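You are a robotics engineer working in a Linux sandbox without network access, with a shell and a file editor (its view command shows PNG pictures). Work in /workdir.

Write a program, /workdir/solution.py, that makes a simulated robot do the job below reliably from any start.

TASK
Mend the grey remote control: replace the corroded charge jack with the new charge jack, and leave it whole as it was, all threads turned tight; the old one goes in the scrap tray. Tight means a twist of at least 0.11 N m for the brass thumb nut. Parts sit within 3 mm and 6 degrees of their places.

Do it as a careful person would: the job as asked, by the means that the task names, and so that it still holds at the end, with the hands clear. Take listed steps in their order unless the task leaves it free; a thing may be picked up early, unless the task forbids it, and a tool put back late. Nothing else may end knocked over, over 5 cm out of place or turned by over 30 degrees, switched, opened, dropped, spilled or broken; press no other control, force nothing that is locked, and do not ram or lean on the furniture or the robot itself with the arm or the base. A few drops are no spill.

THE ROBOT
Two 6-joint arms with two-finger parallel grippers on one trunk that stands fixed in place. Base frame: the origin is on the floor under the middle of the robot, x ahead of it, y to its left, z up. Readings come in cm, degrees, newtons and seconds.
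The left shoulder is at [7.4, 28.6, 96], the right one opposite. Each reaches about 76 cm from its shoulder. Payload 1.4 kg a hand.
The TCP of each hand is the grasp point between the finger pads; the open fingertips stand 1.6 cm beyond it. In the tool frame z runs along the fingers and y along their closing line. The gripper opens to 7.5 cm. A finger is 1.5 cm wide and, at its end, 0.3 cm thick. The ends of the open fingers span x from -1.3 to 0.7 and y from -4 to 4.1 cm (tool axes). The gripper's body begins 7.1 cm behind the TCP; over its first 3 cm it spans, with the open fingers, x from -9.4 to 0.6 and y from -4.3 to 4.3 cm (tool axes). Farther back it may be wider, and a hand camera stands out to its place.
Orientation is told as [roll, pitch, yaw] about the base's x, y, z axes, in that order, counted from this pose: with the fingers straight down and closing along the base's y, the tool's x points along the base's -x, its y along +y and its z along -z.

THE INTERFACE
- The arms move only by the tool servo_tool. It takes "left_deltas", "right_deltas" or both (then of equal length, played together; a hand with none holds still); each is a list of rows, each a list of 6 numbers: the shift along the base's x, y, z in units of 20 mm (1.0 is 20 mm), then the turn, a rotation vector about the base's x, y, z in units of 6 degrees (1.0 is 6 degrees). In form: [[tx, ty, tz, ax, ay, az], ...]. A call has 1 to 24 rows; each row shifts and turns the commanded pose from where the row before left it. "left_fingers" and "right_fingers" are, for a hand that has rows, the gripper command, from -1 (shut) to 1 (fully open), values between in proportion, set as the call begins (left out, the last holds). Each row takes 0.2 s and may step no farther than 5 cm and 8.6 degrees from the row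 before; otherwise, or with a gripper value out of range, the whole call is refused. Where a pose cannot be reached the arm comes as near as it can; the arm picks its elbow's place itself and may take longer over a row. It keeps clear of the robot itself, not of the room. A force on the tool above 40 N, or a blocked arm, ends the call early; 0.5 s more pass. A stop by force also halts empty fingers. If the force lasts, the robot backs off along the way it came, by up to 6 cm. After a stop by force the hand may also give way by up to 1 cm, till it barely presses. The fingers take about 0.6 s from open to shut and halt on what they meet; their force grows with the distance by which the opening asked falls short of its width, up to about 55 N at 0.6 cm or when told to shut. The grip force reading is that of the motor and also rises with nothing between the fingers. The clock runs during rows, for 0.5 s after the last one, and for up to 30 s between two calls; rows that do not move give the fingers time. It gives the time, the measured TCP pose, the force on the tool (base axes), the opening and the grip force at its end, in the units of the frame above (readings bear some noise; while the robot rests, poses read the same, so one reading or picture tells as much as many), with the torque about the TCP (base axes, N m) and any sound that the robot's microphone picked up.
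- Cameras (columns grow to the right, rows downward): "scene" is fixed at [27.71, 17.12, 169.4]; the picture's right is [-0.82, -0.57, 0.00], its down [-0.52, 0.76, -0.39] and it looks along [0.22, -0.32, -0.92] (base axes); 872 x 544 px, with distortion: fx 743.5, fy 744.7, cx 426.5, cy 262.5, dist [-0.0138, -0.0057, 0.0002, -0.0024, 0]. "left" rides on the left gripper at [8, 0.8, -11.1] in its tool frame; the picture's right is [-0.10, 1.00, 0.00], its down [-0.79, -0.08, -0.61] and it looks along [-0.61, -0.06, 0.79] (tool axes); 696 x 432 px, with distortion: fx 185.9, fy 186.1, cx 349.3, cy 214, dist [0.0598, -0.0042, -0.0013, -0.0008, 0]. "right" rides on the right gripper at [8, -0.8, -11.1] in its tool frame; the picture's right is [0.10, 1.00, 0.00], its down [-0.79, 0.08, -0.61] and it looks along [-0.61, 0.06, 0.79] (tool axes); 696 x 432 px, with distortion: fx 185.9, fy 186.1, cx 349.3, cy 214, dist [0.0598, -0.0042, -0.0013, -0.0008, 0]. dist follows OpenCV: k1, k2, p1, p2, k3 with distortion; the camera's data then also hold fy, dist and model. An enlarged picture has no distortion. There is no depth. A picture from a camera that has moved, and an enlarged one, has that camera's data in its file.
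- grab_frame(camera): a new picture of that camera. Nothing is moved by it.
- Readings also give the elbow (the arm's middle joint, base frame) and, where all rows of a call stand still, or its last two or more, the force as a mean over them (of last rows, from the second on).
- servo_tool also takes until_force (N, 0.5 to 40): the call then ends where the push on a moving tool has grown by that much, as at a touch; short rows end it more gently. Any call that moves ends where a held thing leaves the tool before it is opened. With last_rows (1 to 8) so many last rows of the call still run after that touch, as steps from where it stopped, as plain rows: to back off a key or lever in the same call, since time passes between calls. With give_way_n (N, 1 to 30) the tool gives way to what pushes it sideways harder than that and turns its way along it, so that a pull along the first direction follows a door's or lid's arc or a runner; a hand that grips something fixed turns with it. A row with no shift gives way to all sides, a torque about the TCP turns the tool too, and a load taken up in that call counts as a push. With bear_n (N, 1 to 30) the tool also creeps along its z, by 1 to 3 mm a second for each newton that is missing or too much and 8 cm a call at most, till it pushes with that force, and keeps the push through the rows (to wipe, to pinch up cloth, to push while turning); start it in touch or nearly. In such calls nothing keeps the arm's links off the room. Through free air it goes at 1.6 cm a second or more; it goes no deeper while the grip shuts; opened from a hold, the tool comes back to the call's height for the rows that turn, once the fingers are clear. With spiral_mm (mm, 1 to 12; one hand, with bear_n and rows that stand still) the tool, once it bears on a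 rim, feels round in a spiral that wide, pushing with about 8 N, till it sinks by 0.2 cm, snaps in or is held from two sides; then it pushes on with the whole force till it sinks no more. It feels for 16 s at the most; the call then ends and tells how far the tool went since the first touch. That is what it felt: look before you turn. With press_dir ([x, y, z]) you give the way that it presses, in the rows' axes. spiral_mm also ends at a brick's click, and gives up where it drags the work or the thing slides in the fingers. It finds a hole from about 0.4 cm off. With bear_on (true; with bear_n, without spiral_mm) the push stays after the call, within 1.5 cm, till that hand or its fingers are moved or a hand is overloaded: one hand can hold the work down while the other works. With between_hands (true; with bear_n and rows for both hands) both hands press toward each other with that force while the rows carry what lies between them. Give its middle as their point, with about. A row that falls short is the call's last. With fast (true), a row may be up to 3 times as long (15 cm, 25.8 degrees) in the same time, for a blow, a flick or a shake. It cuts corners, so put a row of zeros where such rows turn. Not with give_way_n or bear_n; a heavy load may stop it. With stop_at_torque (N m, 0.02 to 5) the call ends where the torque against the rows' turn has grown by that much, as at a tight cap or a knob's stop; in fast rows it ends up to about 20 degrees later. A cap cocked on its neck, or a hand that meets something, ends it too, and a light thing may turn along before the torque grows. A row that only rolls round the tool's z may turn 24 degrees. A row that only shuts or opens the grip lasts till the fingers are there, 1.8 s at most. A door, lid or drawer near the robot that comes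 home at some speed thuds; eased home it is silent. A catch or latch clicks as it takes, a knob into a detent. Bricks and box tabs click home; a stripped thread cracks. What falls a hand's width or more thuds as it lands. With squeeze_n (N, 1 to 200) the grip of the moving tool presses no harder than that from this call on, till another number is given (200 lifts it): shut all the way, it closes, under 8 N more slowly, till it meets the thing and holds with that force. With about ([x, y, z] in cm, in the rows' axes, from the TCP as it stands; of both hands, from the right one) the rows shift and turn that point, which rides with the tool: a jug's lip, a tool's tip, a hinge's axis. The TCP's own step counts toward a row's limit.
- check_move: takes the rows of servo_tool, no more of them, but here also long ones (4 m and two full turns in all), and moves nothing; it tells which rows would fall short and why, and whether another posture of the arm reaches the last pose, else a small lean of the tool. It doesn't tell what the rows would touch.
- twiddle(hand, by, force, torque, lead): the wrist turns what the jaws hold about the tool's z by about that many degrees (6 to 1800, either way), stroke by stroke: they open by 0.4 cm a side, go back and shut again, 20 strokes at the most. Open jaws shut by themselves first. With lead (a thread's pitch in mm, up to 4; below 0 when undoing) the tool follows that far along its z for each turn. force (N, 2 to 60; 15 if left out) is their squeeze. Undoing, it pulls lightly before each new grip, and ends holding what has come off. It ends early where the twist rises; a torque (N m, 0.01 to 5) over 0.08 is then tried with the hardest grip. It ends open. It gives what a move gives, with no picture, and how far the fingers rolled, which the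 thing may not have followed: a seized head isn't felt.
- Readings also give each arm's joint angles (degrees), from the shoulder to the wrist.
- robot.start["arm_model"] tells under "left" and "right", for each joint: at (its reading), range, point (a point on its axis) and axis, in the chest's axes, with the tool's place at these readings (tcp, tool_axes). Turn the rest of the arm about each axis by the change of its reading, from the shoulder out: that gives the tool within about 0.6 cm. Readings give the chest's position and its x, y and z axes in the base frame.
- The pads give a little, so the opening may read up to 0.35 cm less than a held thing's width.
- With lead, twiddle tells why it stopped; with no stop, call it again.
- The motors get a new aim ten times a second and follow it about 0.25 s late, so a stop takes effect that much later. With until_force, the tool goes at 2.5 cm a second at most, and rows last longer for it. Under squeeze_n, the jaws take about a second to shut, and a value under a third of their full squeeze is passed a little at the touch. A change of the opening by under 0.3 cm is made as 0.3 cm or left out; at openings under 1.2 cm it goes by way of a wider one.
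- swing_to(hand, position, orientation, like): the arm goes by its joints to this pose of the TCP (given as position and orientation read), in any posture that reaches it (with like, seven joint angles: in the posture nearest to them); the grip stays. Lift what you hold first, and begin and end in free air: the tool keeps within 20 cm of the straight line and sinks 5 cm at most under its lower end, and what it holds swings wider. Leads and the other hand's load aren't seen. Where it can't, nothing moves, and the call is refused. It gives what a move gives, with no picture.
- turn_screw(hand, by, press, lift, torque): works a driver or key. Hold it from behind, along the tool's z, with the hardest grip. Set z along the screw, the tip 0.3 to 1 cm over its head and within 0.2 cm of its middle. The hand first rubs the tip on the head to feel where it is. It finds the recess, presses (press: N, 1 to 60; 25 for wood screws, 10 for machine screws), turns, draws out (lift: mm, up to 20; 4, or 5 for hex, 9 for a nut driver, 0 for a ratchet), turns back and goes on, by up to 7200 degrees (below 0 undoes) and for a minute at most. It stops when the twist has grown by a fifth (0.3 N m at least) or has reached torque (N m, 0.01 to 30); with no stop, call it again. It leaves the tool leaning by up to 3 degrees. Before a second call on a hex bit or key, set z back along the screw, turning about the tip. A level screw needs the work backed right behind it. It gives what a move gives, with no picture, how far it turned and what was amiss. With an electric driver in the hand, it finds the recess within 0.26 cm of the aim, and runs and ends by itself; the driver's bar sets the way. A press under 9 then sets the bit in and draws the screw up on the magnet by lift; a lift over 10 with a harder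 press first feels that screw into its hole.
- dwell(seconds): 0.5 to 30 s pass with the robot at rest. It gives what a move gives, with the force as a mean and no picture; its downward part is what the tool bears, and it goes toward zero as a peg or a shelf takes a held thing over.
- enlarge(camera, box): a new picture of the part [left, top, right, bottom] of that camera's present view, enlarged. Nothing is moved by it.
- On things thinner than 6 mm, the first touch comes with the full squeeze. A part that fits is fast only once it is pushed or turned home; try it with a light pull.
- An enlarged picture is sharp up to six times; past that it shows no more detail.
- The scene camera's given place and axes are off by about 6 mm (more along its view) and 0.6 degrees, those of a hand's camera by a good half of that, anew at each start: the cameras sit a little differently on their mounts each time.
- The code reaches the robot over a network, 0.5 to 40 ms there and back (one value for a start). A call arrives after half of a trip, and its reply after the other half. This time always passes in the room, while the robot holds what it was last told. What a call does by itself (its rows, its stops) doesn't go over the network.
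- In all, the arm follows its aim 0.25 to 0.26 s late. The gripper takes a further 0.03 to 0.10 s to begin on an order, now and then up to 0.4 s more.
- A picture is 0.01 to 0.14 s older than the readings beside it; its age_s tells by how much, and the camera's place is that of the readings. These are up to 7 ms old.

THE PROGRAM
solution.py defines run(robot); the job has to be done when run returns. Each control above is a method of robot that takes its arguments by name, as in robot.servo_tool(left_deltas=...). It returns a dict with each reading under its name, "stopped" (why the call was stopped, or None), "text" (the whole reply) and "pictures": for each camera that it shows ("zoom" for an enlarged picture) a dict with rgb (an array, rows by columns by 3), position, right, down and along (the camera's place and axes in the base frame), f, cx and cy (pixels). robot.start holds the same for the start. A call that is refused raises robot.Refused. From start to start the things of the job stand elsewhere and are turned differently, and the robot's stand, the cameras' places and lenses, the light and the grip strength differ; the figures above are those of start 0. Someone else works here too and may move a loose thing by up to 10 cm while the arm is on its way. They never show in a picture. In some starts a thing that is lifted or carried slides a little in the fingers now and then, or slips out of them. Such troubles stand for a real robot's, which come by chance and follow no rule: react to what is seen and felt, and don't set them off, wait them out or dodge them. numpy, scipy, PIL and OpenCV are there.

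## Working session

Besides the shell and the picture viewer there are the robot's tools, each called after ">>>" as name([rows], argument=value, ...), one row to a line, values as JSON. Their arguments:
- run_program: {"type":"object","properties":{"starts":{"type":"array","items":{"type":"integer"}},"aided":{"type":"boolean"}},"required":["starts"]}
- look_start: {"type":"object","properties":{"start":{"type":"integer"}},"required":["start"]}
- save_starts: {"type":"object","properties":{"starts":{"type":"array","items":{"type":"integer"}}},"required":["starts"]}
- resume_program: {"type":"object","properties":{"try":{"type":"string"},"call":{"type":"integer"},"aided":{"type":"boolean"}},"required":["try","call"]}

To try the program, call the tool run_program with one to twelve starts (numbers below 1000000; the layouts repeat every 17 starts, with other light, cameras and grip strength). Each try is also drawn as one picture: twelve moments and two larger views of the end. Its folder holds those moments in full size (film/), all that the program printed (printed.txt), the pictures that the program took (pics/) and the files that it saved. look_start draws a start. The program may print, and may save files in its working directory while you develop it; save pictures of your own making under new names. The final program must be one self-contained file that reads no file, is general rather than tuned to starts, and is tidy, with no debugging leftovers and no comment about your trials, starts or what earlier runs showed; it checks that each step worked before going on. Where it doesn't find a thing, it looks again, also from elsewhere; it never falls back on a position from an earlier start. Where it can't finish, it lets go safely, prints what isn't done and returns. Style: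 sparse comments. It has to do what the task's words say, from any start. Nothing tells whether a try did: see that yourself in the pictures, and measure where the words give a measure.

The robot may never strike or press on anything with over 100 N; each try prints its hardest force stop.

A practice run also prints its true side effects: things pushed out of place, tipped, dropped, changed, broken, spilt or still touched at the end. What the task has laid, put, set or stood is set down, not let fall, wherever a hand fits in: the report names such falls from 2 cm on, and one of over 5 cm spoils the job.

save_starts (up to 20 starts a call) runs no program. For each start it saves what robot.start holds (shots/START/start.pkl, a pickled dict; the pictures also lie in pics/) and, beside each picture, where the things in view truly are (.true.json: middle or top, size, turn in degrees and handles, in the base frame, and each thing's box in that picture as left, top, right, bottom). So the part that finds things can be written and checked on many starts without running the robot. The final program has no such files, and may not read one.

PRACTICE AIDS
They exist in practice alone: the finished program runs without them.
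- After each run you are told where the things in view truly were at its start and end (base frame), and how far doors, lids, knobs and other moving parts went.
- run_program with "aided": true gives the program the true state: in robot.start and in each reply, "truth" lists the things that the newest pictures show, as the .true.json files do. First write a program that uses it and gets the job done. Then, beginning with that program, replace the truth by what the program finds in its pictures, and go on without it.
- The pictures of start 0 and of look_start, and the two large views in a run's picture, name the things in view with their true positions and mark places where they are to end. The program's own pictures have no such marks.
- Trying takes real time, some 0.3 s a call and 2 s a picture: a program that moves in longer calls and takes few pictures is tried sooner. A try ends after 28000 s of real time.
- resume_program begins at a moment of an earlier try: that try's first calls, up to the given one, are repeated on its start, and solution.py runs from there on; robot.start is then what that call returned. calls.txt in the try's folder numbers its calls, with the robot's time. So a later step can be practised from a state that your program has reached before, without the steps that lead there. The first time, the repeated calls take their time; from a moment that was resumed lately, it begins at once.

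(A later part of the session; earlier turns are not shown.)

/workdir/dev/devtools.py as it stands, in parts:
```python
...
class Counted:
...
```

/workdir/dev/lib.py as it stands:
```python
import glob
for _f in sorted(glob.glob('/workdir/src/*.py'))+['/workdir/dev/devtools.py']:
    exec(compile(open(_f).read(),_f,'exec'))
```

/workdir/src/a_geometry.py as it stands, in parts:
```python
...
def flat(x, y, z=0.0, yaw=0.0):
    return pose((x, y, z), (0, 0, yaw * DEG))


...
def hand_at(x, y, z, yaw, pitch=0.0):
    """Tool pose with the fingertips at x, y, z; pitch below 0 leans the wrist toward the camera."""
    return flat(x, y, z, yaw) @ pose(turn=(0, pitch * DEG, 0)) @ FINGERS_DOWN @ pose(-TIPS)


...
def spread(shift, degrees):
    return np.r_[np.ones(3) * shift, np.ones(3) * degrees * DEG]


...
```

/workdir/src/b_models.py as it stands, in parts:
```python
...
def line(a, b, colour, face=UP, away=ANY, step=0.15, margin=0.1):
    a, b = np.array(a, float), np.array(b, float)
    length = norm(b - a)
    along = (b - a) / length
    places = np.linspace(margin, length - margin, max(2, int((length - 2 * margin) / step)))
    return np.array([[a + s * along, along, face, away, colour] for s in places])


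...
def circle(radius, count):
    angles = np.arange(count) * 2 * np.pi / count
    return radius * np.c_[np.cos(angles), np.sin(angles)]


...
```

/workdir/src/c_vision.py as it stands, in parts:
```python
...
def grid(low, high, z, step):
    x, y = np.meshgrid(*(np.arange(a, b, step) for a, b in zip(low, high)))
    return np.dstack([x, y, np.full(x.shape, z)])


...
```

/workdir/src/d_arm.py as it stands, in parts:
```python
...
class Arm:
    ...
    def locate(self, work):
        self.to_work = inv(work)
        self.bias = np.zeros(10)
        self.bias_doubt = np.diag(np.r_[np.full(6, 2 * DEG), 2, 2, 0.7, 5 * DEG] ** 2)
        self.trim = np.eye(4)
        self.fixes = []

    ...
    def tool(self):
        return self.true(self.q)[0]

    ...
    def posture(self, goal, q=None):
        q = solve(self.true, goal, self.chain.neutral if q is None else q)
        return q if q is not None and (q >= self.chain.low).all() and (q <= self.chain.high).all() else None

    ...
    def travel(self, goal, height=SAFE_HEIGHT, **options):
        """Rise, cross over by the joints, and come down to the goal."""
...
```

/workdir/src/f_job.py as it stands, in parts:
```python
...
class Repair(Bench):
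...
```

View /tmp/k.png

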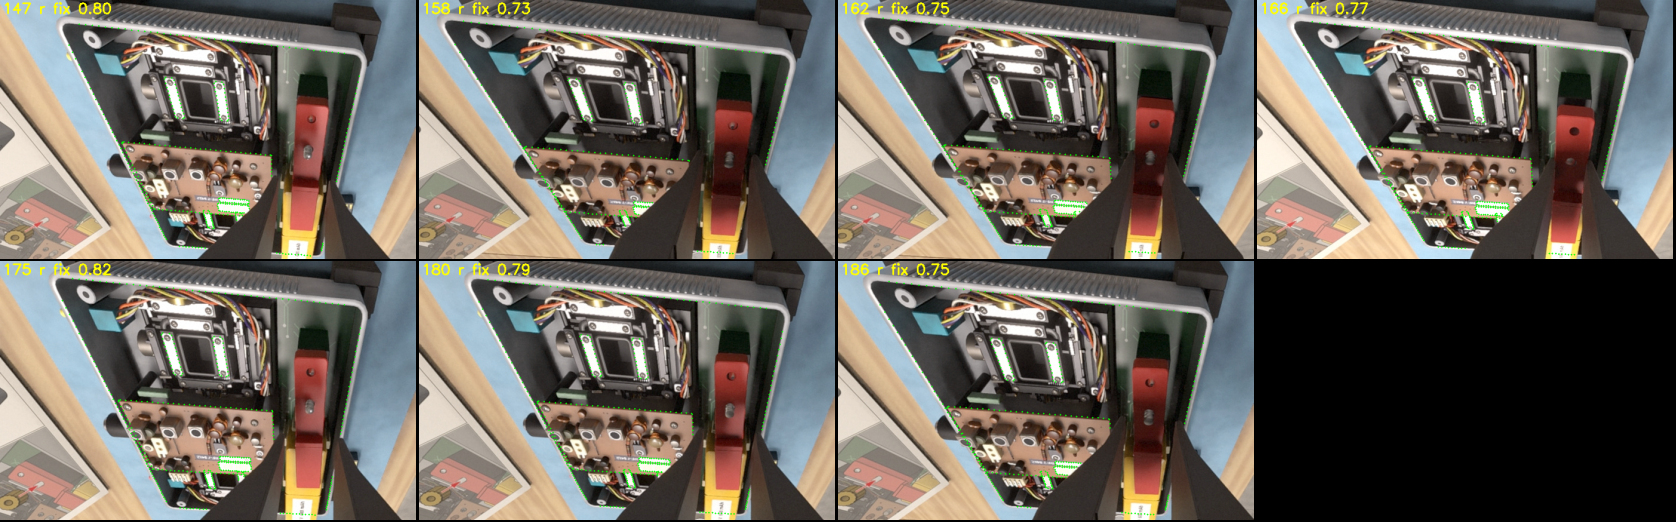

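```bash
cd /workdir && cat > dev/lag3.py <<'E'
import pickle,sys,glob,numpy as np
np.set_printoptions(precision=2,suppress=True,linewidth=200)
DEG=np.pi/180
def load(r):
    f=open(r+'/data.pkl','rb'); out=[]
    while True:
        try: out.append(pickle.load(f))
        except Exception: return out
if __name__=='__main__':
  for r in sorted(glob.glob('runs/046*')):
    D=load(r)
    for h in ('left','right'):
        L={}
        for d in D:
            if d['h']!=h or d['sq']>5: continue
            before,path,cmd,way,learn=d['a']
            if len(path)<4: continue
            last=path[-1]-(path[-5] if len(path)>4 else before)
            for j in range(6):
                if abs(last[j])>0.8*DEG and last[j]*way[j]>0: L.setdefault((j,way[j]),[]).append((cmd[j]-d['q'][j])*way[j]/DEG)
        print(r[9:].ljust(8),h[0],' | '.join(' '.join('%.2f±%.2f'%(np.median(L[j,w]),1.48*np.median(abs(np.array(L[j,w])-np.median(L[j,w])))) if (j,w) in L else '   ---   ' for w in (1,-1)) for j in range(6)))
E
python dev/lag3.py
```

```text
start1   l 0.56±0.09 0.70±0.09 | 1.35±0.12 1.66±0.34 | 0.89±0.14 1.18±0.16 | 1.11±0.19 1.22±0.14 | 1.22±0.23 1.27±0.12 | 0.81±0.16 0.98±0.12
start1   r 0.66±0.12 0.57±0.08 | 1.19±0.14 1.45±0.29 | 0.84±0.21 1.06±0.25 | 1.51±0.23 1.46±0.22 | 0.99±0.11 0.92±0.07 | 1.05±0.12 1.16±0.12
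start13  l 0.59±0.05 0.53±0.06 | 1.45±0.21 1.83±0.75 | 0.98±0.18 1.10±0.54 | 1.50±0.37 1.42±0.16 | 1.00±0.08 1.00±0.02 | 0.89±0.06 1.09±0.05
start13  r 0.62±0.06 0.65±0.10 | 1.25±0.20 1.57±0.32 | 0.93±0.14 1.05±0.23 | 1.27±0.13 1.32±0.22 | 0.95±0.09 1.02±0.13 | 0.93±0.12 1.00±0.17
start14  l 0.67±0.03 0.70±0.04 | 1.49±0.21 1.85±0.31 | 1.01±0.18 1.11±0.49 | 1.36±0.28 1.44±0.17 | 0.87±0.06 0.97±0.10 | 0.99±0.14 1.06±0.20
start14  r 0.61±0.04 0.61±0.05 | 1.58±0.21 1.94±0.43 | 0.86±0.15 0.95±0.47 | 1.11±0.19 1.11±0.17 | 1.34±0.05 1.32±0.09 | 0.91±0.18 0.78±0.15
start15  l    ---    0.76±0.11 | 1.64±0.17 1.44±0.16 | 0.94±0.32 1.16±0.58 | 1.41±0.16 1.31±0.10 | 1.34±0.00 1.27±0.00 |    ---    0.96±0.13
start15  r 0.59±0.00 0.67±0.00 | 1.20±0.20 1.31±0.31 | 0.85±0.06 1.23±0.15 | 1.68±0.17 1.28±0.21 | 1.19±0.01 1.25±0.00 | 1.18±0.14 1.36±0.00
start16  l 0.63±0.08 0.53±0.08 | 1.44±0.21 1.85±0.64 | 0.94±0.27 1.00±0.84 | 1.21±0.30 1.10±0.14 | 1.42±0.00 1.33±0.09 | 1.01±0.09 0.97±0.05
start16  r 0.74±0.09 0.71±0.29 | 1.69±0.25 1.53±0.82 | 1.00±0.40 1.18±0.50 | 1.43±0.43 1.57±0.20 | 1.09±0.06 1.04±0.12 | 0.90±0.16 0.86±0.15
start2   l    ---    0.84±0.07 | 1.32±0.14 1.77±0.40 | 0.83±0.15 1.37±0.20 | 1.43±0.06 1.35±0.15 | 1.02±0.00 1.27±0.00 |    ---    1.14±0.00
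start2   r 0.60±0.01 0.58±0.00 | 1.54±0.10 1.18±0.32 | 0.95±0.18 1.27±0.20 | 1.09±0.22 0.95±0.20 | 1.29±0.14 1.42±0.00 | 1.14±0.12 1.07±0.04
start21  l 0.56±0.00 0.35±0.38 | 1.52±0.40 1.85±0.82 | 0.79±0.42 0.74±1.07 | 1.16±0.28 1.11±0.19 | 1.16±0.08 1.17±0.30 | 0.91±0.14 0.81±0.10
start21  r 0.67±0.00 0.50±0.00 | 1.62±0.17 1.65±0.84 | 0.90±0.08 1.37±0.29 | 1.35±0.10 1.07±0.13 | 1.32±0.16 1.11±0.00 | 0.98±0.12 0.90±0.00
start24  l    ---    0.60±0.05 | 1.49±0.32 2.13±0.85 | 0.96±0.22 1.23±0.70 | 0.97±0.35 1.33±0.29 | 1.18±0.00 1.04±0.00 |    ---    0.98±0.23
start24  r 0.61±0.00 0.62±0.17 | 1.41±0.12 1.50±0.53 | 0.96±0.17 1.22±0.18 | 1.35±0.15 1.24±0.14 | 0.98±0.04 1.00±0.14 | 0.92±0.08 0.99±0.10
start25  l 0.77±0.01 0.56±0.31 | 1.83±0.30 2.42±0.75 | 0.78±0.35 0.90±0.48 | 1.05±0.33 1.24±0.42 | 1.18±0.25 0.98±0.00 | 0.90±0.06 0.93±0.11
start25  r 0.51±0.03 0.47±0.13 | 1.61±0.17 1.34±0.31 | 0.97±0.24 0.96±0.17 | 1.26±0.26 1.42±0.18 | 1.07±0.10 0.99±0.07 | 0.85±0.12 0.92±0.17
start3   l 0.54±0.05 0.48±0.07 | 1.58±0.19 2.11±0.51 | 0.81±0.20 1.09±0.21 | 1.13±0.21 1.09±0.24 | 1.13±0.02 1.13±0.10 | 0.82±0.08 0.88±0.13
start3   r 0.61±0.06 0.60±0.04 | 1.49±0.19 2.10±0.23 | 0.86±0.17 0.86±0.35 | 1.37±0.18 1.39±0.17 | 1.19±0.06 1.19±0.06 | 1.09±0.13 1.12±0.16
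start5   l    ---    0.61±0.01 | 1.70±0.12 1.92±0.42 | 0.93±0.55 1.30±0.21 | 1.06±0.06 0.95±0.27 |    ---       ---    |    ---    0.74±0.03
start5   r 0.66±0.00 0.60±0.13 | 1.60±0.21 1.67±0.43 | 1.21±0.04 1.47±0.23 | 1.52±0.10 1.41±0.16 | 0.90±0.05 0.89±0.00 | 0.94±0.06 0.88±0.00
start9   l    ---    0.55±0.00 | 1.61±0.43 1.06±0.00 | 0.85±0.20 1.82±0.00 |    ---    1.02±0.31 |    ---    0.89±0.00 |    ---    0.87±0.00
start9   r 0.75±0.00 0.57±0.00 | 1.66±0.18 1.74±0.55 | 0.98±0.26 1.12±0.33 | 1.21±0.27 1.06±0.11 | 1.21±0.00    ---    | 1.19±0.14 0.97±0.00
```

```bash
cd /workdir && cat > /tmp/l4.py <<'E'
import sys; sys.path.insert(0,'dev')
from lag3 import *
import matplotlib; matplotlib.use('Agg'); import matplotlib.pyplot as plt
runs=sys.argv[1:]
fig,ax=plt.subplots(len(runs),2,figsize=(18,3.2*len(runs)),squeeze=False)
for i,r in enumerate(runs):
  D=load('runs/'+r)
  for k,h in enumerate(('left','right')):
    for d in D:
        if d['h']!=h: continue
        before,path,cmd,way,learn=d['a']; j=1
        if not way[j]: continue
        used=(cmd[j]-path[-1][j])/DEG; obs=(cmd[j]-d['q'][j])/DEG
        ax[i,k].plot(d['n'],used,'k_'); ax[i,k].plot(d['n'],obs,'.' if len(path)==1 else 'o',color='r' if d['sq']>5 else 'g' if learn else 'b',mfc='none')
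    ax[i,k].set_ylim(-4,3); ax[i,k].grid(); ax[i,k].set_title(r+h)
plt.tight_layout(); plt.savefig('/tmp/k.png',dpi=85)
E
python /tmp/l4.py 046_start9 046_start24 046_start16 2>&1 | tail -3
```

```text
    import matplotlib; matplotlib.use('Agg'); import matplotlib.pyplot as plt
    ^^^^^^^^^^^^^^^^^
ModuleNotFoundError: No module named 'matplotlib'
```

View /tmp/k.png

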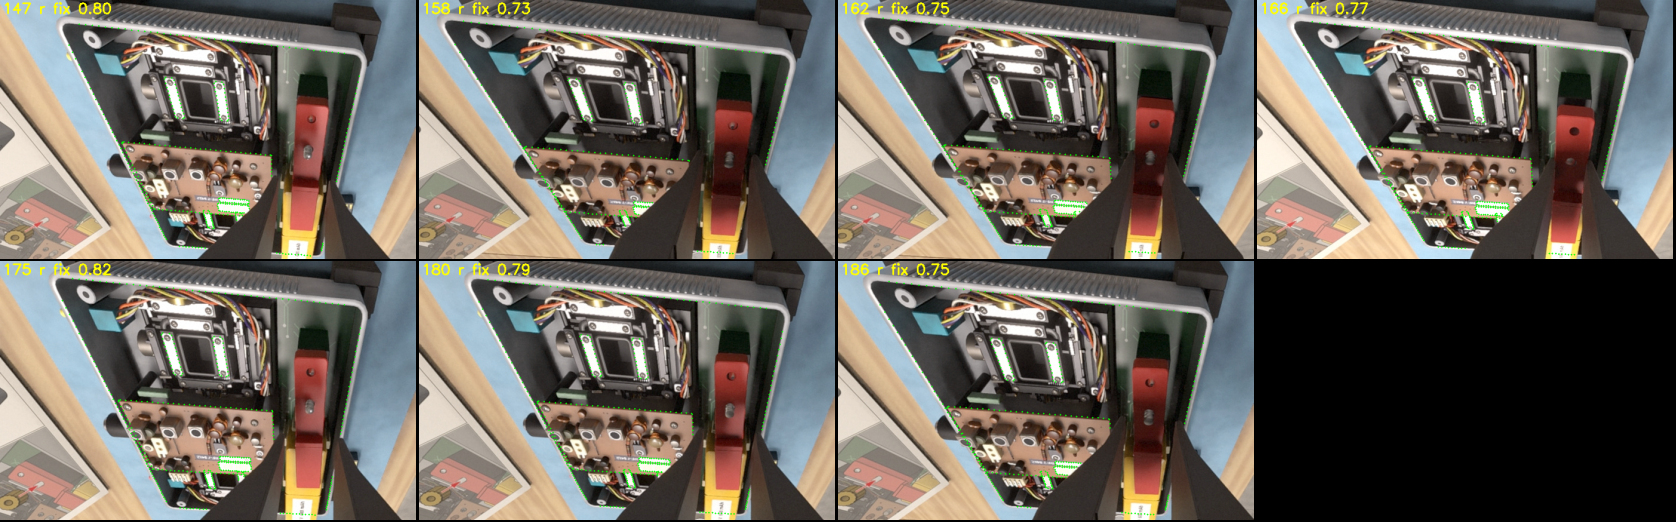

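```bash
cd /workdir && cat > dev/lag4.py <<'E'
import sys,cv2; sys.path.insert(0,'dev')
from lag3 import *
j=int(sys.argv[1]); runs=sys.argv[2:]
W,H=850,300
im=np.full((H*len(runs),2*W,3),255,np.uint8)
for i,r in enumerate(runs):
  D=load('runs/'+r); N=max(d['n'] for d in D)
  for k,h in enumerate(('left','right')):
    P=lambda n,v:(int(k*W+30+n/N*(W-50)),int(i*H+H*0.45-np.clip(v,-3.6,3)*42))
    for v in range(-3,4): cv2.line(im,P(0,v),P(N,v),(200,200,200)); cv2.putText(im,str(v),(k*W+2,P(0,v)[1]),0,.45,(0,0,0))
    for n in range(0,N,100): cv2.putText(im,str(n),P(n,0),0,.45,(0,0,0))
    for d in D:
        if d['h']!=h: continue
        before,path,cmd,way,learn=d['a']
        if not way[j]: continue
        used=(cmd[j]-path[-1][j])/DEG; obs=(cmd[j]-d['q'][j])/DEG
        cv2.circle(im,P(d['n'],used),1,(0,0,0),-1); cv2.circle(im,P(d['n'],obs),2 if len(path)==1 else 5,(0,0,255) if d['sq']>5 else (0,160,0) if learn else (255,0,0))
cv2.imwrite('/tmp/k.png',im)
E
python dev/lag4.py 1 046_start9 046_start24 046_start16 2>&1 | tail -3
```

```text
(no output)
```

View /tmp/k.png

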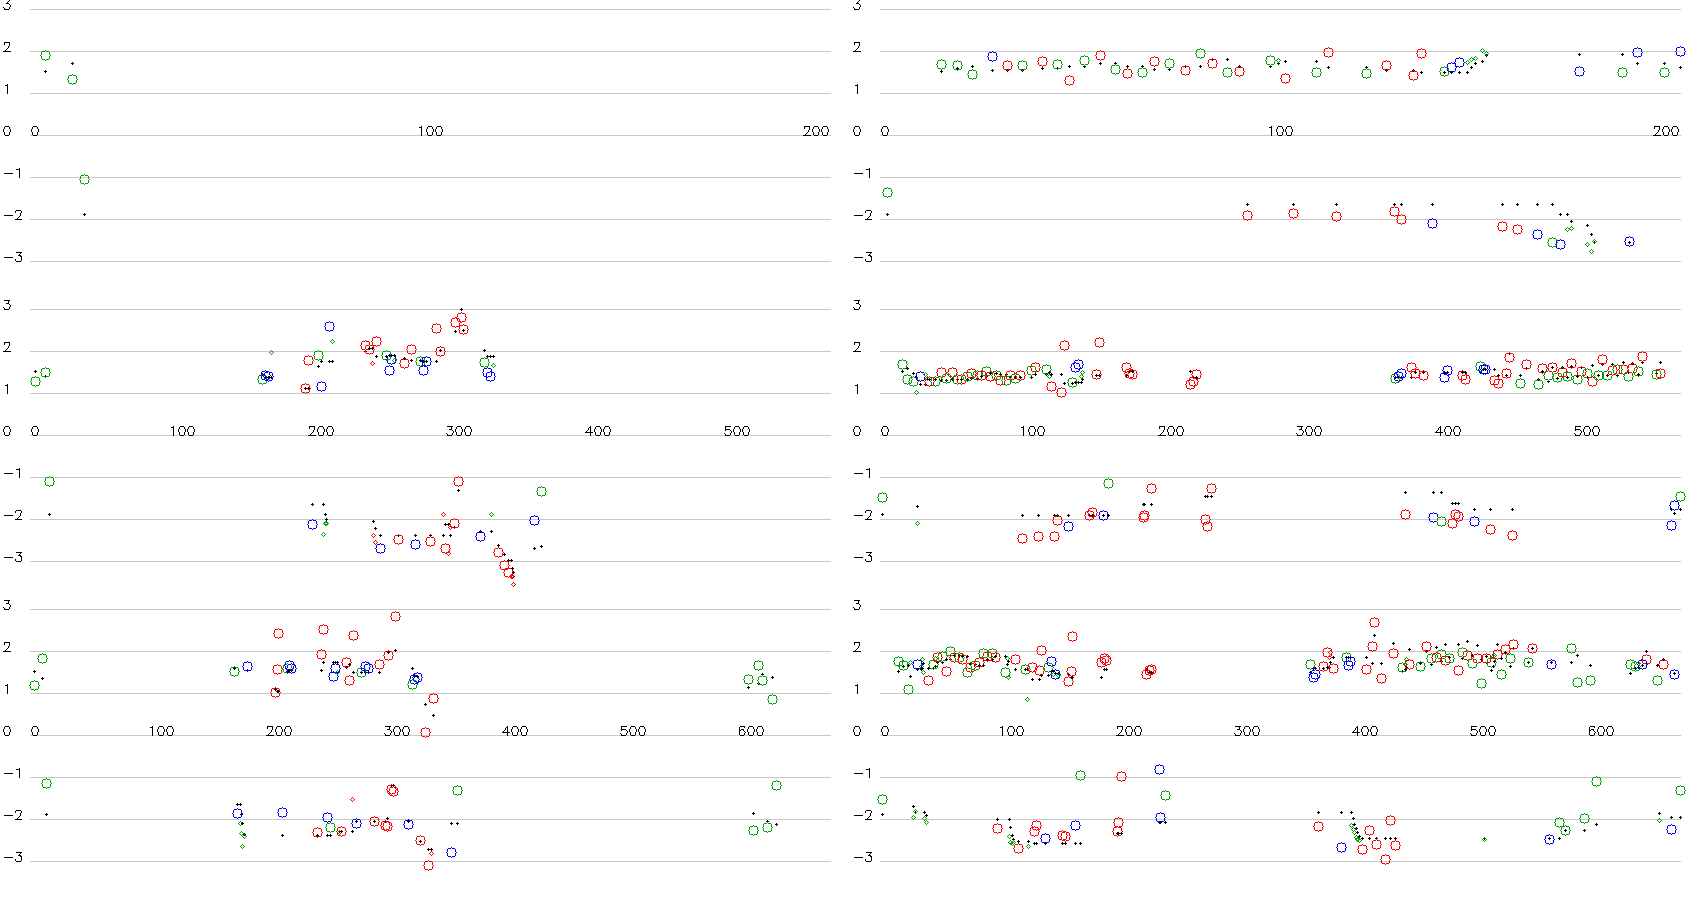

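```bash
cd /workdir && cat > dev/lag5.py <<'E'
import sys,cv2; sys.path.insert(0,'dev')
from lag3 import *
R=[]
for r in sorted(glob.glob('runs/04[16]*')):
    for d in load(r):
        before,path,cmd,way,learn=d['a']
        if d['sq']>5 and not (d['w']<2 and learn and len(path)>1): continue
        reach=np.linalg.norm(d['T'][:2,3]-(7.4,28.6 if d['h']=='left' else -28.6))
        P=np.array([before,*path])
        for j in range(6):
            if not way[j]: continue
            sp=(P[-4]-P[-5] if len(P)>4 else P[1]-P[0])[j]*way[j]/DEG
            moved=(d['q']-before)[j]*way[j]/DEG
            if len(path)==1 and moved<0.15: continue
            R.append((j,way[j],reach,sp,(cmd[j]-d['q'][j])*way[j]/DEG,len(path),hash(r+d['h'])%100000,d['q'][1]/DEG,d['q'][2]/DEG))
R=np.array(R); np.save('/tmp/R.npy',R)
W,H=420,220
im=np.full((H*4,4*W,3),255,np.uint8)
for i,j in enumerate((1,2,3,4)):
  for k,(w,col) in enumerate(((1,2),(1,3),(-1,2),(-1,3))):
    S=R[(R[:,0]==j)&(R[:,1]==w)]
    lo,hi=(15,65) if col==2 else (-1,6)
    P=lambda x,v:(int(k*W+20+(np.clip(x,lo,hi)-lo)/(hi-lo)*(W-30)),int(i*H+H-5-np.clip(v,0,3.2)*65))
    for v in range(4): cv2.line(im,P(lo,v),P(hi,v),(200,200,200)); cv2.putText(im,str(v),(k*W+2,P(0,v)[1]),0,.45,(0,0,0))
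    for x in (range(20,61,10) if col==2 else range(6)): cv2.putText(im,str(x),P(x,0),0,.4,(0,0,0))
    cv2.putText(im,f'j{j} {w}',(k*W+30,i*H+25),0,.6,(0,0,0))
    for s in S: cv2.circle(im,P(s[col],s[4]),1,(0,0,255) if s[5]==1 else (255,0,0) if s[3]<1.5 else (0,160,0),-1)
cv2.imwrite('/tmp/k.png',im)
E
python dev/lag5.py
```

```text
(no output)
```

View /tmp/k.png

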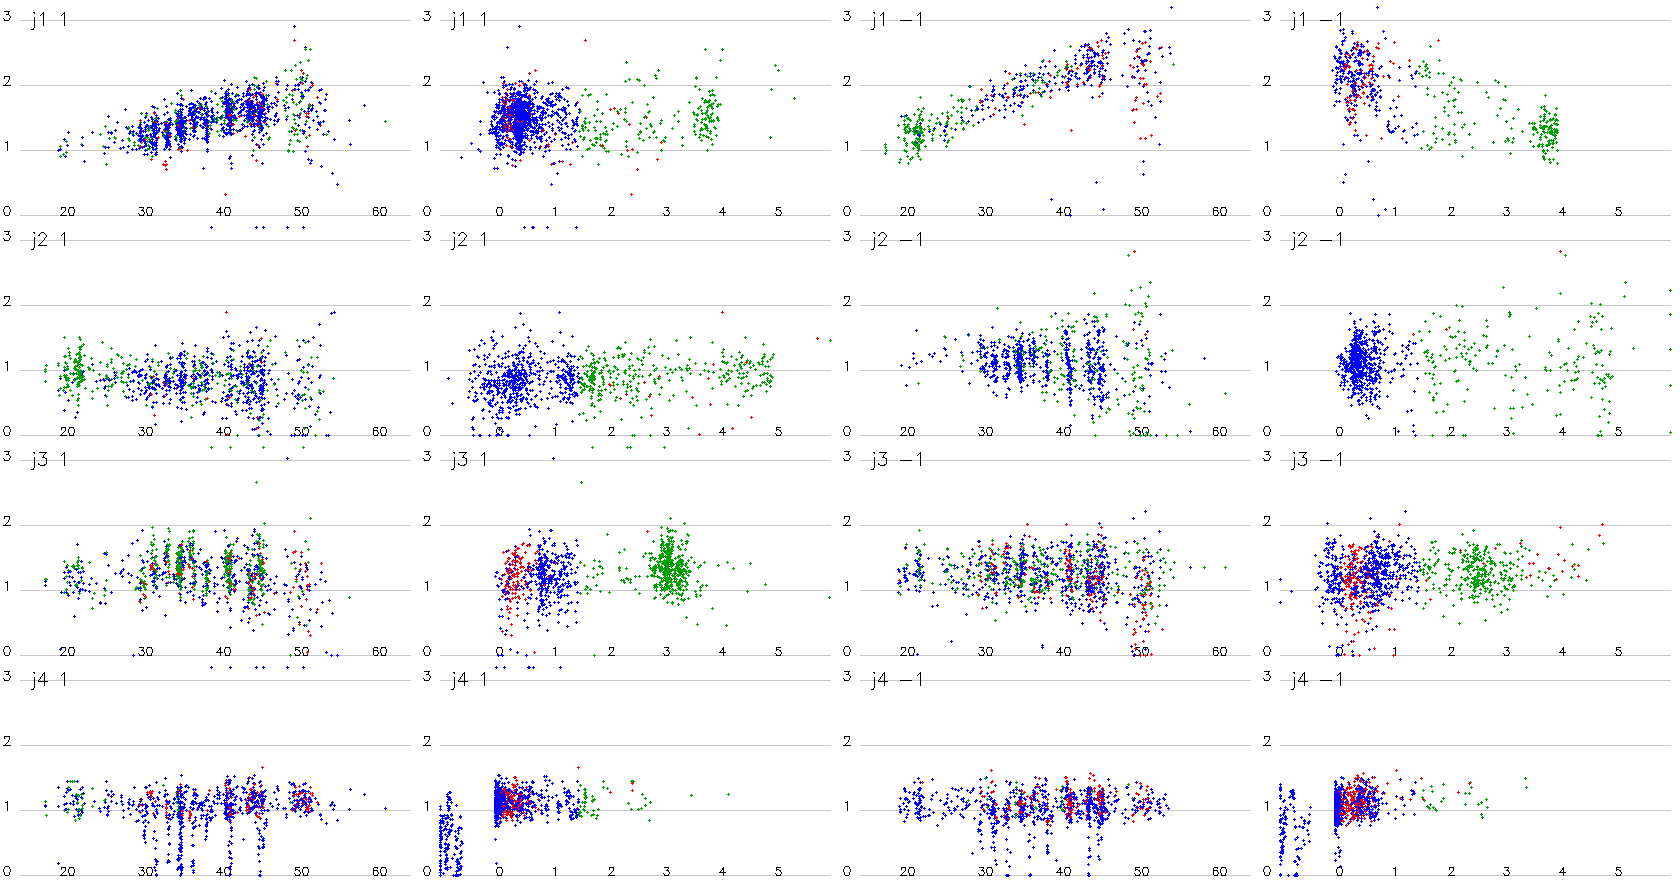

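```bash
cd /workdir && cat > /tmp/l6.py <<'E'
import numpy as np
from scipy.optimize import least_squares
R=np.load('/tmp/R.npy'); DEG=np.pi/180
for j in (1,2):
 for w in (1,-1):
  S=R[(R[:,0]==j)&(R[:,1]==w)&(R[:,3]>0.1)]
  for name,X in dict(c=np.zeros((len(S),0)),reach=S[:,[2]]-36,q1=S[:,[7]]-45,sq1=np.sin(S[:,[7]]*DEG)-.7,both=np.c_[np.sin(S[:,7]*DEG)-.7,np.sin((S[:,7]+S[:,8])*DEG)-.8]).items():
    A=np.c_[np.ones(len(S)),X]; p=least_squares(lambda p:A@p-S[:,4],np.zeros(A.shape[1]),loss='soft_l1',f_scale=.1).x
    e=A@p-S[:,4]; e2=np.concatenate([e[S[:,6]==g]-np.median(e[S[:,6]==g]) for g in set(S[:,6])])
    print(j,w,name,p.round(3),round(1.48*np.median(abs(e)),3),round(1.48*np.median(abs(e2)),3))
E
python /tmp/l6.py; awk '$1>=225 && $1<=240' runs/046_start16/log.txt | grep -v -E "nudge|anchor"| cut -c1-190;  awk '$1>=322 && $1<=336' runs/046_start14/log.txt | grep -v -E "nudge|anchor"| cut -c1-190
```

```text
1 1 c [1.473] 0.255 0.177
1 1 reach [1.392 0.024] 0.189 0.166
1 1 q1 [1.577 0.012] 0.184 0.167
1 1 sq1 [1.579 0.896] 0.18 0.166
1 1 both [ 1.584  0.926 -0.069] 0.177 0.167
1 -1 c [1.831] 0.619 0.362
1 -1 reach [1.876 0.043] 0.207 0.186
1 -1 q1 [2.189 0.017] 0.211 0.171
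1 -1 sq1 [2.19  1.102] 0.209 0.176
1 -1 both [2.181 1.113 0.163] 0.209 0.173
2 1 c [0.88] 0.24 0.215
2 1 reach [ 0.873 -0.005] 0.242 0.21
2 1 q1 [ 0.832 -0.002] 0.239 0.207
2 1 sq1 [ 0.834 -0.148] 0.237 0.206
2 1 both [ 0.838 -0.132  0.172] 0.237 0.213
2 -1 c [1.108] 0.302 0.256
2 -1 reach [ 1.127 -0.008] 0.295 0.257
2 -1 q1 [ 1.068 -0.003] 0.299 0.253
2 -1 sq1 [ 1.068 -0.241] 0.298 0.253
2 -1 both [ 1.098 -0.151 -0.321] 0.296 0.253
226 r travel [0.01 0.13 0.08 0.26 -0.24 0.19] 
227 r fix [-0.15 -0.13 -0.02 0.20 -0.15 0.10] 0.77 312
228 r go [0.01 -0.03 -0.06 0.05 -0.08 0.15] 
229 r fix [0.12 0.19 0.04 -0.13 0.10 -0.03] 0.76 293
230 r go [-0.15 -0.11 -0.22 -0.11 0.29 -0.01] 
231 r drive [-0.34 0.11 -0.45 -0.56 0.32 0.28] (0, 8, -22) [1.80 -4.20 19.00] 0.00 
232 l grip 1.36 58.70 
233 l drive [-0.04 0.09 -0.04 0.19 0.11 -0.02] [-0.58 0.29 4.00] [-1.40 0.40 -5.40] 1.36 
234 l STOP stopped in row 4 (right hand): the force on the tool passed its limit at 40 N (the readings are from after the stop); the commanded pose is now the measured one [-0.50 -1.60 5.00]
236 r drive [3.31 1.16 3.64 4.74 -5.37 -1.53] (0, 0, 0) [0.40 0.20 -2.10] 0.00 
237 r go [-4.94 -1.79 -6.53 -7.39 9.67 1.51] 
238 r go [-5.26 -1.75 -6.71 -7.69 9.70 1.95] 
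325 l fix [-0.11 -0.09 -0.01 0.01 0.03 0.19] 0.79 291
326 l go [-0.01 0.17 -0.06 0.26 0.16 -0.08] 
327 l fix [0.04 0.04 0.04 -0.01 0.00 0.02] 0.78 293
328 l drive [0.12 0.10 -0.01 0.04 -0.13 0.39] (0, 1.5, 0) [5.20 -4.80 -2.70] 2.81 
329 l fix [0.21 0.14 -0.11 -0.17 0.21 -0.20] 0.75 264
329 l wall [-0.02 8.31 5.84 -4.17 -0.01 0.16] T(-0.10 8.47 5.90 y-0 t4)
330 l drive [-0.26 -0.22 -0.08 -0.37 0.29 -0.25] (np.float64(-0.0), 0.7, -3) [-4.60 1.90 1.50] 2.81 
331 l fix [-0.11 -0.26 0.20 0.35 0.26 0.14] 0.78 267
331 l bay [-0.01 8.29 5.20 -0.63 -0.03 -0.04] T(-0.10 8.37 5.20 y-0 t1)
332 l STOP stopped in row 4 (left hand): the force on the tool passed its limit at 40 N (the readings are from after the stop); the commanded pose is now the measured one [-1.20 -0.30 4.80] 
336 l fix [-0.10 0.06 -0.08 -0.12 -0.50 0.00] 0.77 263
```

```bash
cd /workdir && for s in 2 25; do grep -B6 -A8 "STOP" runs/046_start$s/log.txt | grep -v -E "nudge"| cut -c1-190; echo; done; grep -A14 "STOP" runs/046_start16/log.txt | tail -10 | cut -c1-190; for s in 3 15 13 14 16 1 2 5 21 24 25; do grep -E "r drive.*-22|pop|snap" runs/046_start$s/log.txt | cut -c1-150; done
```

```text
226 l drive [-0.01 0.11 -0.06 0.10 -0.10 0.02] [-0.76 0.46 6.00] [1.00 -1.50 -5.50] 1.41 
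227 l drive [0.00 0.12 -0.04 0.10 -0.10 0.02] [-1.01 0.62 8.00] [1.60 -0.70 -5.40] 1.41 
228 l drive [-0.05 0.15 -0.02 0.20 0.00 0.00] [-1.26 0.77 10.00] [0.80 0.10 -6.90] 1.41 
229 l drive [-0.07 0.16 -0.00 0.30 0.00 -0.09] [-1.51 0.93 12.00] [1.80 0.00 -6.60] 1.41 
230 l drive [-0.04 0.19 0.03 0.30 0.01 0.01] [-1.76 1.08 14.00] [2.60 -1.90 -8.50] 1.41 
231 l drive [-0.05 0.22 0.06 0.30 0.10 -0.01] [-2.02 1.23 16.00] [2.40 -0.60 -8.90] 1.41 
232 l STOP stopped in row 4 (right hand): the force on the tool passed its limit at 40 N (the readings are from after the stop); the commanded pose is now the measured one [0.00 -0.20 1.10] 
233 l anchor [-0.10 0.08 -0.17 0.29 0.30 -0.05] 
234 r drive [2.65 1.56 2.81 5.11 -4.62 -0.79] (0, 0, 0) [-0.50 0.50 -1.20] 0.07 
235 r go [-3.44 -1.99 -3.95 -6.58 6.85 0.78] 
236 r go [-3.83 -2.08 -4.66 -7.32 7.06 1.32] 
TROUBLE the left arm stopped: stopped in row 4 (right hand): the force on the tool passed its limit at 40 N (the readings are from after the stop); the commanded pose is now the measured one
239 r anchor [-0.06 0.06 0.03 0.21 0.06 0.16] 
240 r travel [-0.01 0.01 -0.19 -0.14 0.23 0.05] 
241 l fix [0.13 0.02 -0.02 -0.08 -0.10 -0.25] 0.66 147

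251 r drive [-0.36 0.49 -0.64 -0.04 0.69 0.86] (0, 8, -22) [0.10 -5.20 22.00] 0.00 
252 l grip 1.39 59.00 
253 l drive [0.10 0.08 -0.03 0.09 -0.10 0.12] [-0.57 0.55 4.00] [0.50 -1.30 -4.60] 1.37 
254 l drive [0.22 0.09 0.02 0.08 -0.20 0.14] [-0.86 0.82 6.00] [5.70 -3.70 -4.70] 1.37 
255 l drive [0.12 0.07 0.09 0.09 -0.30 0.16] [-1.15 1.09 8.00] [6.30 -4.90 -8.40] 1.37 
256 l drive [0.13 0.12 0.12 0.19 -0.21 0.14] [-1.43 1.37 10.00] [1.10 -1.50 -10.80] 1.37 
257 l STOP stopped in row 3 (right hand): the force on the tool passed its limit at 40 N (the readings are from after the stop); the commanded pose is now the measured one [0.50 -0.30 1.80] 
258 l anchor [-0.21 0.23 -0.93 0.88 0.88 0.00] 
259 r drive [3.08 0.77 2.82 4.86 -4.28 -1.93] (0, 0, 0) [1.70 -0.50 -1.90] 0.00 
260 r go [-4.08 -0.98 -4.98 -6.75 7.37 1.82] 
261 r go [-4.71 -0.83 -5.82 -6.37 8.94 2.52] 
TROUBLE the left arm stopped: stopped in row 3 (right hand): the force on the tool passed its limit at 40 N (the readings are from after the stop); the commanded pose is now the measured one
264 r anchor [-0.06 0.14 0.07 0.34 0.22 -0.06] 
265 r travel [0.00 -0.03 -0.02 -0.05 0.09 0.12] 
265 l park corroded jack [0.00 24.00 0.00 0.00 0.00 0.00]

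TROUBLE the left arm stopped: stopped in row 4 (right hand): the force on the tool passed its limit at 40 N (the readings are from after the stop); the commanded pose is now the measured one
241 r anchor [-0.03 0.15 -0.27 0.20 0.57 0.15] 
242 r travel [-0.18 -0.11 -0.54 0.23 0.91 0.09] 
243 l fix [0.04 0.07 0.02 -0.13 -0.08 -0.25] 0.70 169
244 l go [0.21 -0.08 0.15 -0.18 -0.31 0.06] 
245 l fix [-0.03 -0.01 -0.02 -0.06 0.03 0.07] 0.72 199
245 l free 1.02 1.20
245 l park corroded jack [1.00 22.00 0.00 0.00 0.00 0.00]
246 l anchor [0.01 0.04 -0.02 -0.01 0.10 -0.02] 
247 l travel [0.06 -0.14 -0.14 0.08 0.00 -0.19] 
180 r drive [-0.24 0.18 -0.62 -0.23 0.56 0.19] (0, 8, -22) [-1.10 -7.60 21.80] 0.00 
245 r drive [-0.24 0.13 -0.51 -0.34 0.04 0.18] (0, 8, -22) [1.90 -5.10 19.40] 0.00 
247 l drive [-0.06 0.07 -0.06 0.20 0.20 0.06] [-0.57 0.27 4.00] [0.40 0.80 0.60] 1.38 pop
305 l drive [-0.14 -0.04 -0.35 -0.10 0.30 -0.14] (0, 0, -15) [-3.50 1.70 12.60] 1.38 snap
173 r drive [-0.23 0.09 -0.26 -0.10 0.57 0.33] (0, 8, -22) [-0.90 -6.90 24.60] 0.00 
215 r drive [-0.35 0.07 -0.29 0.29 0.81 0.38] (0, 8, -22) [0.40 -8.80 25.00] 0.00 
220 l drive [0.15 -0.05 1.71 -0.87 -0.91 0.09] [-1.18 1.17 10.00] [0.40 -1.00 -2.00] 1.39 pop
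171 r drive [-0.19 0.17 -0.23 0.07 0.29 0.27] (0, 8, -22) [0.90 -5.00 18.50] 0.00 
213 r drive [-0.26 0.12 -0.22 -0.62 -0.06 0.83] (0, 8, -22) [1.10 -6.60 19.30] 0.00 
217 l drive [0.35 -0.34 1.44 -1.06 -1.21 -0.00] [-0.90 0.95 8.00] [0.60 0.20 -2.40] 1.40 pop
299 l drive [-0.18 -0.02 -0.39 -0.09 0.39 -0.07] (0, 0, -18) [0.10 1.40 17.90] 1.38 snap
198 r drive [-0.13 0.15 -0.46 -0.18 -0.05 0.17] (0, 8, -22) [1.10 -5.30 20.00] 0.00 
236 r drive [-0.23 0.04 -0.53 -0.58 0.62 0.16] (0, 8, -22) [-1.40 -10.30 25.60] 0.00 pop
299 l drive [-0.16 -0.07 -0.43 -0.09 0.39 0.02] (0, 0, -18) [-1.70 -0.10 18.50] 1.36 snap
357 r drive [-0.24 0.05 -0.43 -0.49 0.29 0.23] (0, 8, -22) [1.80 -6.00 18.80] 0.00 
193 r drive [-0.35 0.14 -0.63 -0.11 0.89 -0.13] (0, 8, -22) [1.00 -6.70 23.40] 0.00 
231 r drive [-0.34 0.11 -0.45 -0.56 0.32 0.28] (0, 8, -22) [1.80 -4.20 19.00] 0.00 
234 l STOP stopped in row 4 (right hand): the force on the tool passed its limit at 40 N (the readings are from after the stop); the commanded pose is
317 l drive [-0.10 -0.07 -0.51 -0.12 0.28 -0.05] (0, 0, -15) [2.00 -0.10 14.20] 1.41 snap
187 r drive [-0.20 0.06 -0.40 -0.25 0.43 0.47] (0, 8, -22) [1.40 -5.10 20.50] 0.00 
233 r drive [-0.23 0.03 -0.38 -0.49 0.72 0.41] (0, 8, -22) [-2.20 -7.30 21.80] 0.00 
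241 l drive [0.58 -0.48 2.17 -1.55 -1.93 -0.03] [-1.72 1.41 16.00] [0.90 -0.70 -1.40] 1.41 pop
319 l drive [-0.23 -0.11 -0.35 -0.17 0.30 -0.14] (0, 0, -15) [0.10 0.50 15.10] 1.39 snap
180 r drive [-0.15 0.03 -0.41 -0.42 0.15 0.29] (0, 8, -22) [-1.00 -6.30 21.50] 0.00 
223 r drive [-0.14 -0.00 -0.38 -0.61 0.03 0.11] (0, 8, -22) [-0.20 -5.90 19.20] 0.00 
232 l STOP stopped in row 4 (right hand): the force on the tool passed its limit at 40 N (the readings are from after the stop); the commanded pose is
184 r drive [-0.33 0.18 -0.36 0.26 0.87 0.47] (0, 8, -22) [-0.90 -7.20 24.70] 0.00 
229 r drive [-0.29 0.16 -0.37 -0.37 1.32 0.33] (0, 8, -22) [-2.30 -6.10 21.90] 0.00 
233 l drive [0.23 -0.03 0.85 -0.31 -0.56 0.11] [-1.31 1.38 8.00] [0.00 0.30 -1.60] 1.37 pop
205 r drive [-0.24 0.29 -0.23 0.17 0.48 0.46] (0, 8, -22) [-1.60 -7.50 25.20] 0.00 
270 r drive [-0.32 0.18 -0.20 -0.81 0.53 0.43] (0, 8, -22) [0.00 -6.10 19.40] 0.00 
280 l drive [0.82 -0.60 5.99 -3.03 -3.94 -0.00] [-3.06 2.77 20.00] [3.60 -2.40 0.20] 1.38 pop
342 l drive [-0.14 -0.05 -0.48 -0.01 0.29 -0.07] (0, 0, -12) [2.30 -3.00 13.80] 1.40 snap
183 r drive [-0.37 0.15 -0.36 0.01 0.44 0.34] (0, 8, -22) [1.80 -6.30 20.90] 0.00 
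229 r drive [-0.28 0.18 -0.31 -0.38 0.56 0.42] (0, 8, -22) [-1.50 -6.30 18.80] 0.00 
233 l drive [0.51 -0.40 1.71 -1.14 -1.22 0.11] [-0.98 1.00 8.00] [5.30 -6.70 0.80] 1.39 pop
321 l drive [-0.23 0.06 -0.65 0.22 0.67 -0.07] (0, 0, -18) [-1.50 0.80 17.70] 1.37 snap
192 r drive [-0.23 0.29 -0.57 -0.01 0.90 0.24] (0, 8, -22) [-2.70 -6.00 19.50] 0.00 
251 r drive [-0.36 0.49 -0.64 -0.04 0.69 0.86] (0, 8, -22) [0.10 -5.20 22.00] 0.00 
257 l STOP stopped in row 3 (right hand): the force on the tool passed its limit at 40 N (the readings are from after the stop); the commanded pose is
375 l drive [-0.20 -0.07 -0.53 0.02 0.29 -0.17] (0, 0, -15) [3.50 -3.00 15.50] 1.40 snap
```

```bash
cd /workdir && for s in 3 14 24; do grep -E "onpin|onstud" runs/046_start$s/log.txt | head -9 | cut -c1-120; echo; done
cat > solution.py <<'E'
import sys; sys.path.insert(0,'/workdir/dev')
from lib import *
def run(robot):
    robot=Counted(robot); job=Repair(robot); arm=job.left
    for a in job.arms: a.locate(flat(36.9,-15.4,75.2))
    job.use(arm)
    for goal in (hand_at(-6,3.1,1,-18,-38),hand_at(-6,3.1,1,-18,-25),hand_at(-6,3.1,1,-18,-11),hand_at(-6,3.1,11.5,-18,-38),hand_at(-6,3.1,11.5,-18,-11)):
        G=inv(arm.to_work)@goal
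        r=robot.check_move(left_deltas=[(gap(arm.command,G)/spread(2,6)).tolist()])
        print({k:v for k,v in r.items() if k not in('pictures',)})
    try: arm.travel(hand_at(-6,3.1,4,-18,-38))
    except Trouble as e: print(e)
    r=robot.check_move(left_deltas=[(gap(arm.command,inv(arm.to_work)@hand_at(-6,3.1,4,-18,-38))/spread(2,6)).tolist()]); print(r['text'])
    print(arm.q/DEG,arm.chain.low/DEG,arm.chain.high/DEG,arm.tool@FINGERS_DOWN,arm.posture(hand_at(-6,3.1,4,-18,-38))/DEG)
E
```

```text
385 r onstud [0.03 0.13 7.77 0.20 -0.17 0.13] T(0.10 -0.03 7.92 y-0 t0)
387 r onstud [-0.08 0.01 7.51 0.04 0.07 0.08] T(0.00 -0.13 7.62 y-0 t1)
389 r onpin [-0.09 0.02 6.73 -0.10 0.32 0.10] T(0.00 -0.13 6.83 y-0 t1)
426 r onstud [-0.06 0.00 7.60 -0.03 0.14 -0.08] T(0.00 -0.13 7.72 y-0 t0)
428 r onpin [-0.09 -0.01 6.56 -0.17 0.38 -0.08] T(0.00 -0.13 6.62 y-0 t1)
457 r onstud [-0.01 -0.00 7.74 0.27 -0.25 -0.14] T(0.00 -0.03 7.80 y90 t0)

451 r onstud [-0.00 0.01 7.73 0.27 -0.24 -0.21] T(0.00 -0.13 7.83 y-0 t1)
453 r onstud [-0.03 0.04 7.51 0.21 -0.01 -0.20] T(0.00 -0.13 7.62 y-0 t1)
455 r onpin [-0.06 0.02 6.53 0.11 0.18 0.03] T(-0.10 -0.13 6.62 y-0 t1)
489 r onstud [-0.04 0.03 7.72 -0.02 0.18 0.20] T(0.00 -0.13 7.83 y-0 t1)
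491 r onstud [-0.04 0.03 7.51 0.02 0.16 0.14] T(0.00 -0.13 7.62 y-0 t1)
493 r onpin [-0.04 0.04 7.05 0.15 0.05 0.15] T(0.00 -0.13 7.22 y-0 t0)
523 r onstud [-0.03 0.00 7.74 -0.10 0.13 -0.14] T(-0.10 -0.03 7.80 y-81 t0)

393 r onstud [0.03 0.04 7.67 -0.33 -0.02 0.24] T(0.00 -0.03 7.83 y-0 t1)
395 r onpin [-0.08 0.03 6.61 -0.06 0.08 0.14] T(-0.10 -0.03 6.72 y-0 t1)
423 r onstud [0.02 0.06 7.60 -0.02 0.12 0.00] T(0.00 -0.03 7.72 y-0 t1)
425 r onpin [-0.05 0.03 6.86 -0.01 0.13 0.01] T(-0.10 -0.03 6.92 y-0 t0)
453 r onstud [-0.02 -0.01 7.76 -0.27 0.10 0.12] T(-0.10 -0.03 7.80 y91 t0)
```

>>> run_program(starts=[15], aided=true)

```text
start 15: the program ran to its end; ended at 10 s after 11 calls; force stops 0; side effects: none; picture: runs/047_start15/film.png
truly, at the start (base frame, cm): yellow battery pack middle [36.9, -7.1, 81.5], turned -90.0 degrees; red pack clamp middle [36.9, -13.3, 82.4], turned -90.0 degrees; new charge jack middle [31.1, -12.3, 75.9], turned 162.0 degrees; brass thumb nut middle [36.9, -15.4, 83.2], turned -90.0 degrees; scrap tray top [47.0, 8.3, 75.6], turned -90.0 degrees; grey remote control middle [42.9, -11.2, 79.4], turned -90.0 degrees; repair board middle [42.5, -13.2, 76.2], turned -90.0 degrees; scrap tray middle [47.0, 8.3, 76.1], turned -90.0 degrees
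truly, at the end (base frame, cm): yellow battery pack middle [36.9, -7.1, 81.5], turned -90.0 degrees; red pack clamp middle [36.9, -13.3, 82.4], turned -90.0 degrees; new charge jack middle [31.1, -12.3, 75.9], turned 162.0 degrees; brass thumb nut middle [36.9, -15.4, 83.2], turned -90.0 degrees; scrap tray top [47.0, 8.3, 75.6], turned -90.0 degrees; grey remote control middle [42.9, -11.2, 79.4], turned -90.0 degrees; repair board middle [42.5, -13.2, 76.2], turned -90.0 degrees; scrap tray middle [47.0, 8.3, 76.1], turned -90.0 degrees; orange t-shirt middle [60.7, -57.6, 77.7], its own corners (two of the hem, then the upper outer ends) [[62.7, -63.1, 74.3], [59.0, -57.7, 74.1], [62.5, -48.4, 74.1], [65.7, -55.5, 74.1]], the middle of its top edge [62.4, -53.7, 79.3], 17% lying open; repair leaflet middle [74.3, -15.1, 87.3], turned -98.0 degrees
 'repair board', 'centre': [42.5, -13.2, 76.2], 'size': [57.6, 30.0, 4.5], 'yaw': -90.0, 'tilt': 0, 'foot_top_z': [74.0, 78.5]}, {'name': 'orange t-shirt', 'centre': [60.7, -57.6, 77.7], 'corners': [[50.0, -56.0, 74.2], [62.2, -66.9, 75.4], [71.1, -58.0, 75.2], [58.3, -46.6, 74.3]], 'top_z': 84.8, 'own_corners': [[62.7, -63.1, 74.3], [59.0, -57.7, 74.1], [62.5, -48.4, 74.1], [65.7, -55.5, 74.1]], 'lies_open': 0.17, 'neck': [62.4, -53.7, 79.3]}]}
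{'stopped': None, 'text': 'every row is in reach', 'every row is in reach': '', 'truth': [{'name': 'yellow battery pack', 'centre': [36.9, -7.1, 81.5], 'size': [10.0, 2.8, 2.8], 'yaw': -90.0, 'tilt': 0, 'foot_top_z': [80.1, 82.9]}, {'name': 'red pack clamp', 'centre': [36.9, -13.3, 82.4], 'size': [9.8, 1.8, 1.8], 'yaw': -90.0, 'tilt': 0, 'foot_top_z': [81.5, 83.3]}, {'name': 'new charge jack', 'centre': [31.1, -12.3, 75.9], 'size': [2.2, 1.5, 1.4], 'yaw': 162.0, 'tilt': 0, 'foot_top_z': [75.2, 76.6]}, {'name': 'brass thumb nut', 'centre': [36.9, -15.4, 83.2], 'size': [1.8, 1.8, 1.4], 'yaw': -90.0, 'tilt': 0, 'foot_top_z': [82.5, 83.9]}, {'name': 'scrap tray', 'top': [47.0, 8.3, 75.6], 'size': [8.0, 6.0], 'yaw': -90.0}, {'name': 'grey remote control', 'centre': [42.9, -11.2, 79.4], 'size': [19.0, 17.4, 7.8], 'yaw': -90.0, 'tilt': 0, 'foot_top_z': [75.5, 83.3]}, {'name': 'scrap tray', 'centre': [47.0, 8.3, 76.1], 'size': [9.0, 7.0, 1.8], 'yaw': -90.0, 'tilt': 0, 'foot_top_z': [75.2, 77.0]}, {'name': 'repair board', 'centre': [42.5, -13.2, 76.2], 'size': [57.6, 30.0, 4.5], 'yaw': -90.0, 'tilt': 0, 'foot_top_z': [74.0, 78.5]}, {'name': 'orange t-shirt', 'centre': [60.7, -57.6, 77.7], 'corners': [[50.0, -56.0, 74.2], [62.2, -66.9, 75.4], [71.1, -58.0, 75.2], [58.3, -46.6, 74.3]], 'top_z': 84.8, 'own_corners': [[62.7, -63.1, 74.3], [59.0, -57.7, 74.1], [62.5, -48.4, 74.1], [65.7, -55.5, 74.1]], 'lies_open': 0.17, 'neck': [62.4, -53.7, 79.3]}]}
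the left arm stopped: left hand out of reach, approached as far as the arm can
left hand would fall short: row 1 (row 1: the arm would meet the robot's body; short by 2.5 cm and 0.0 degrees; no clear posture reaches the last pose from here; it does with the tool turned by [-5.0, 13.0, -7.0] degrees about the base axes)
[ 66.33  35.7   93.37  23.48 117.22  41.36] [-144.  -84.   30.  -84.    6. -114.] [169. 114. 171.  84. 174. 114.] [[ 0.75  0.31 -0.58 -6.99]
 [-0.25  0.95  0.19  3.35]
 [ 0.61 -0.    0.79  9.08]
 [ 0.    0.    0.    1.  ]] [ 66.29  39.7   96.39  16.45 117.36  41.48]
```

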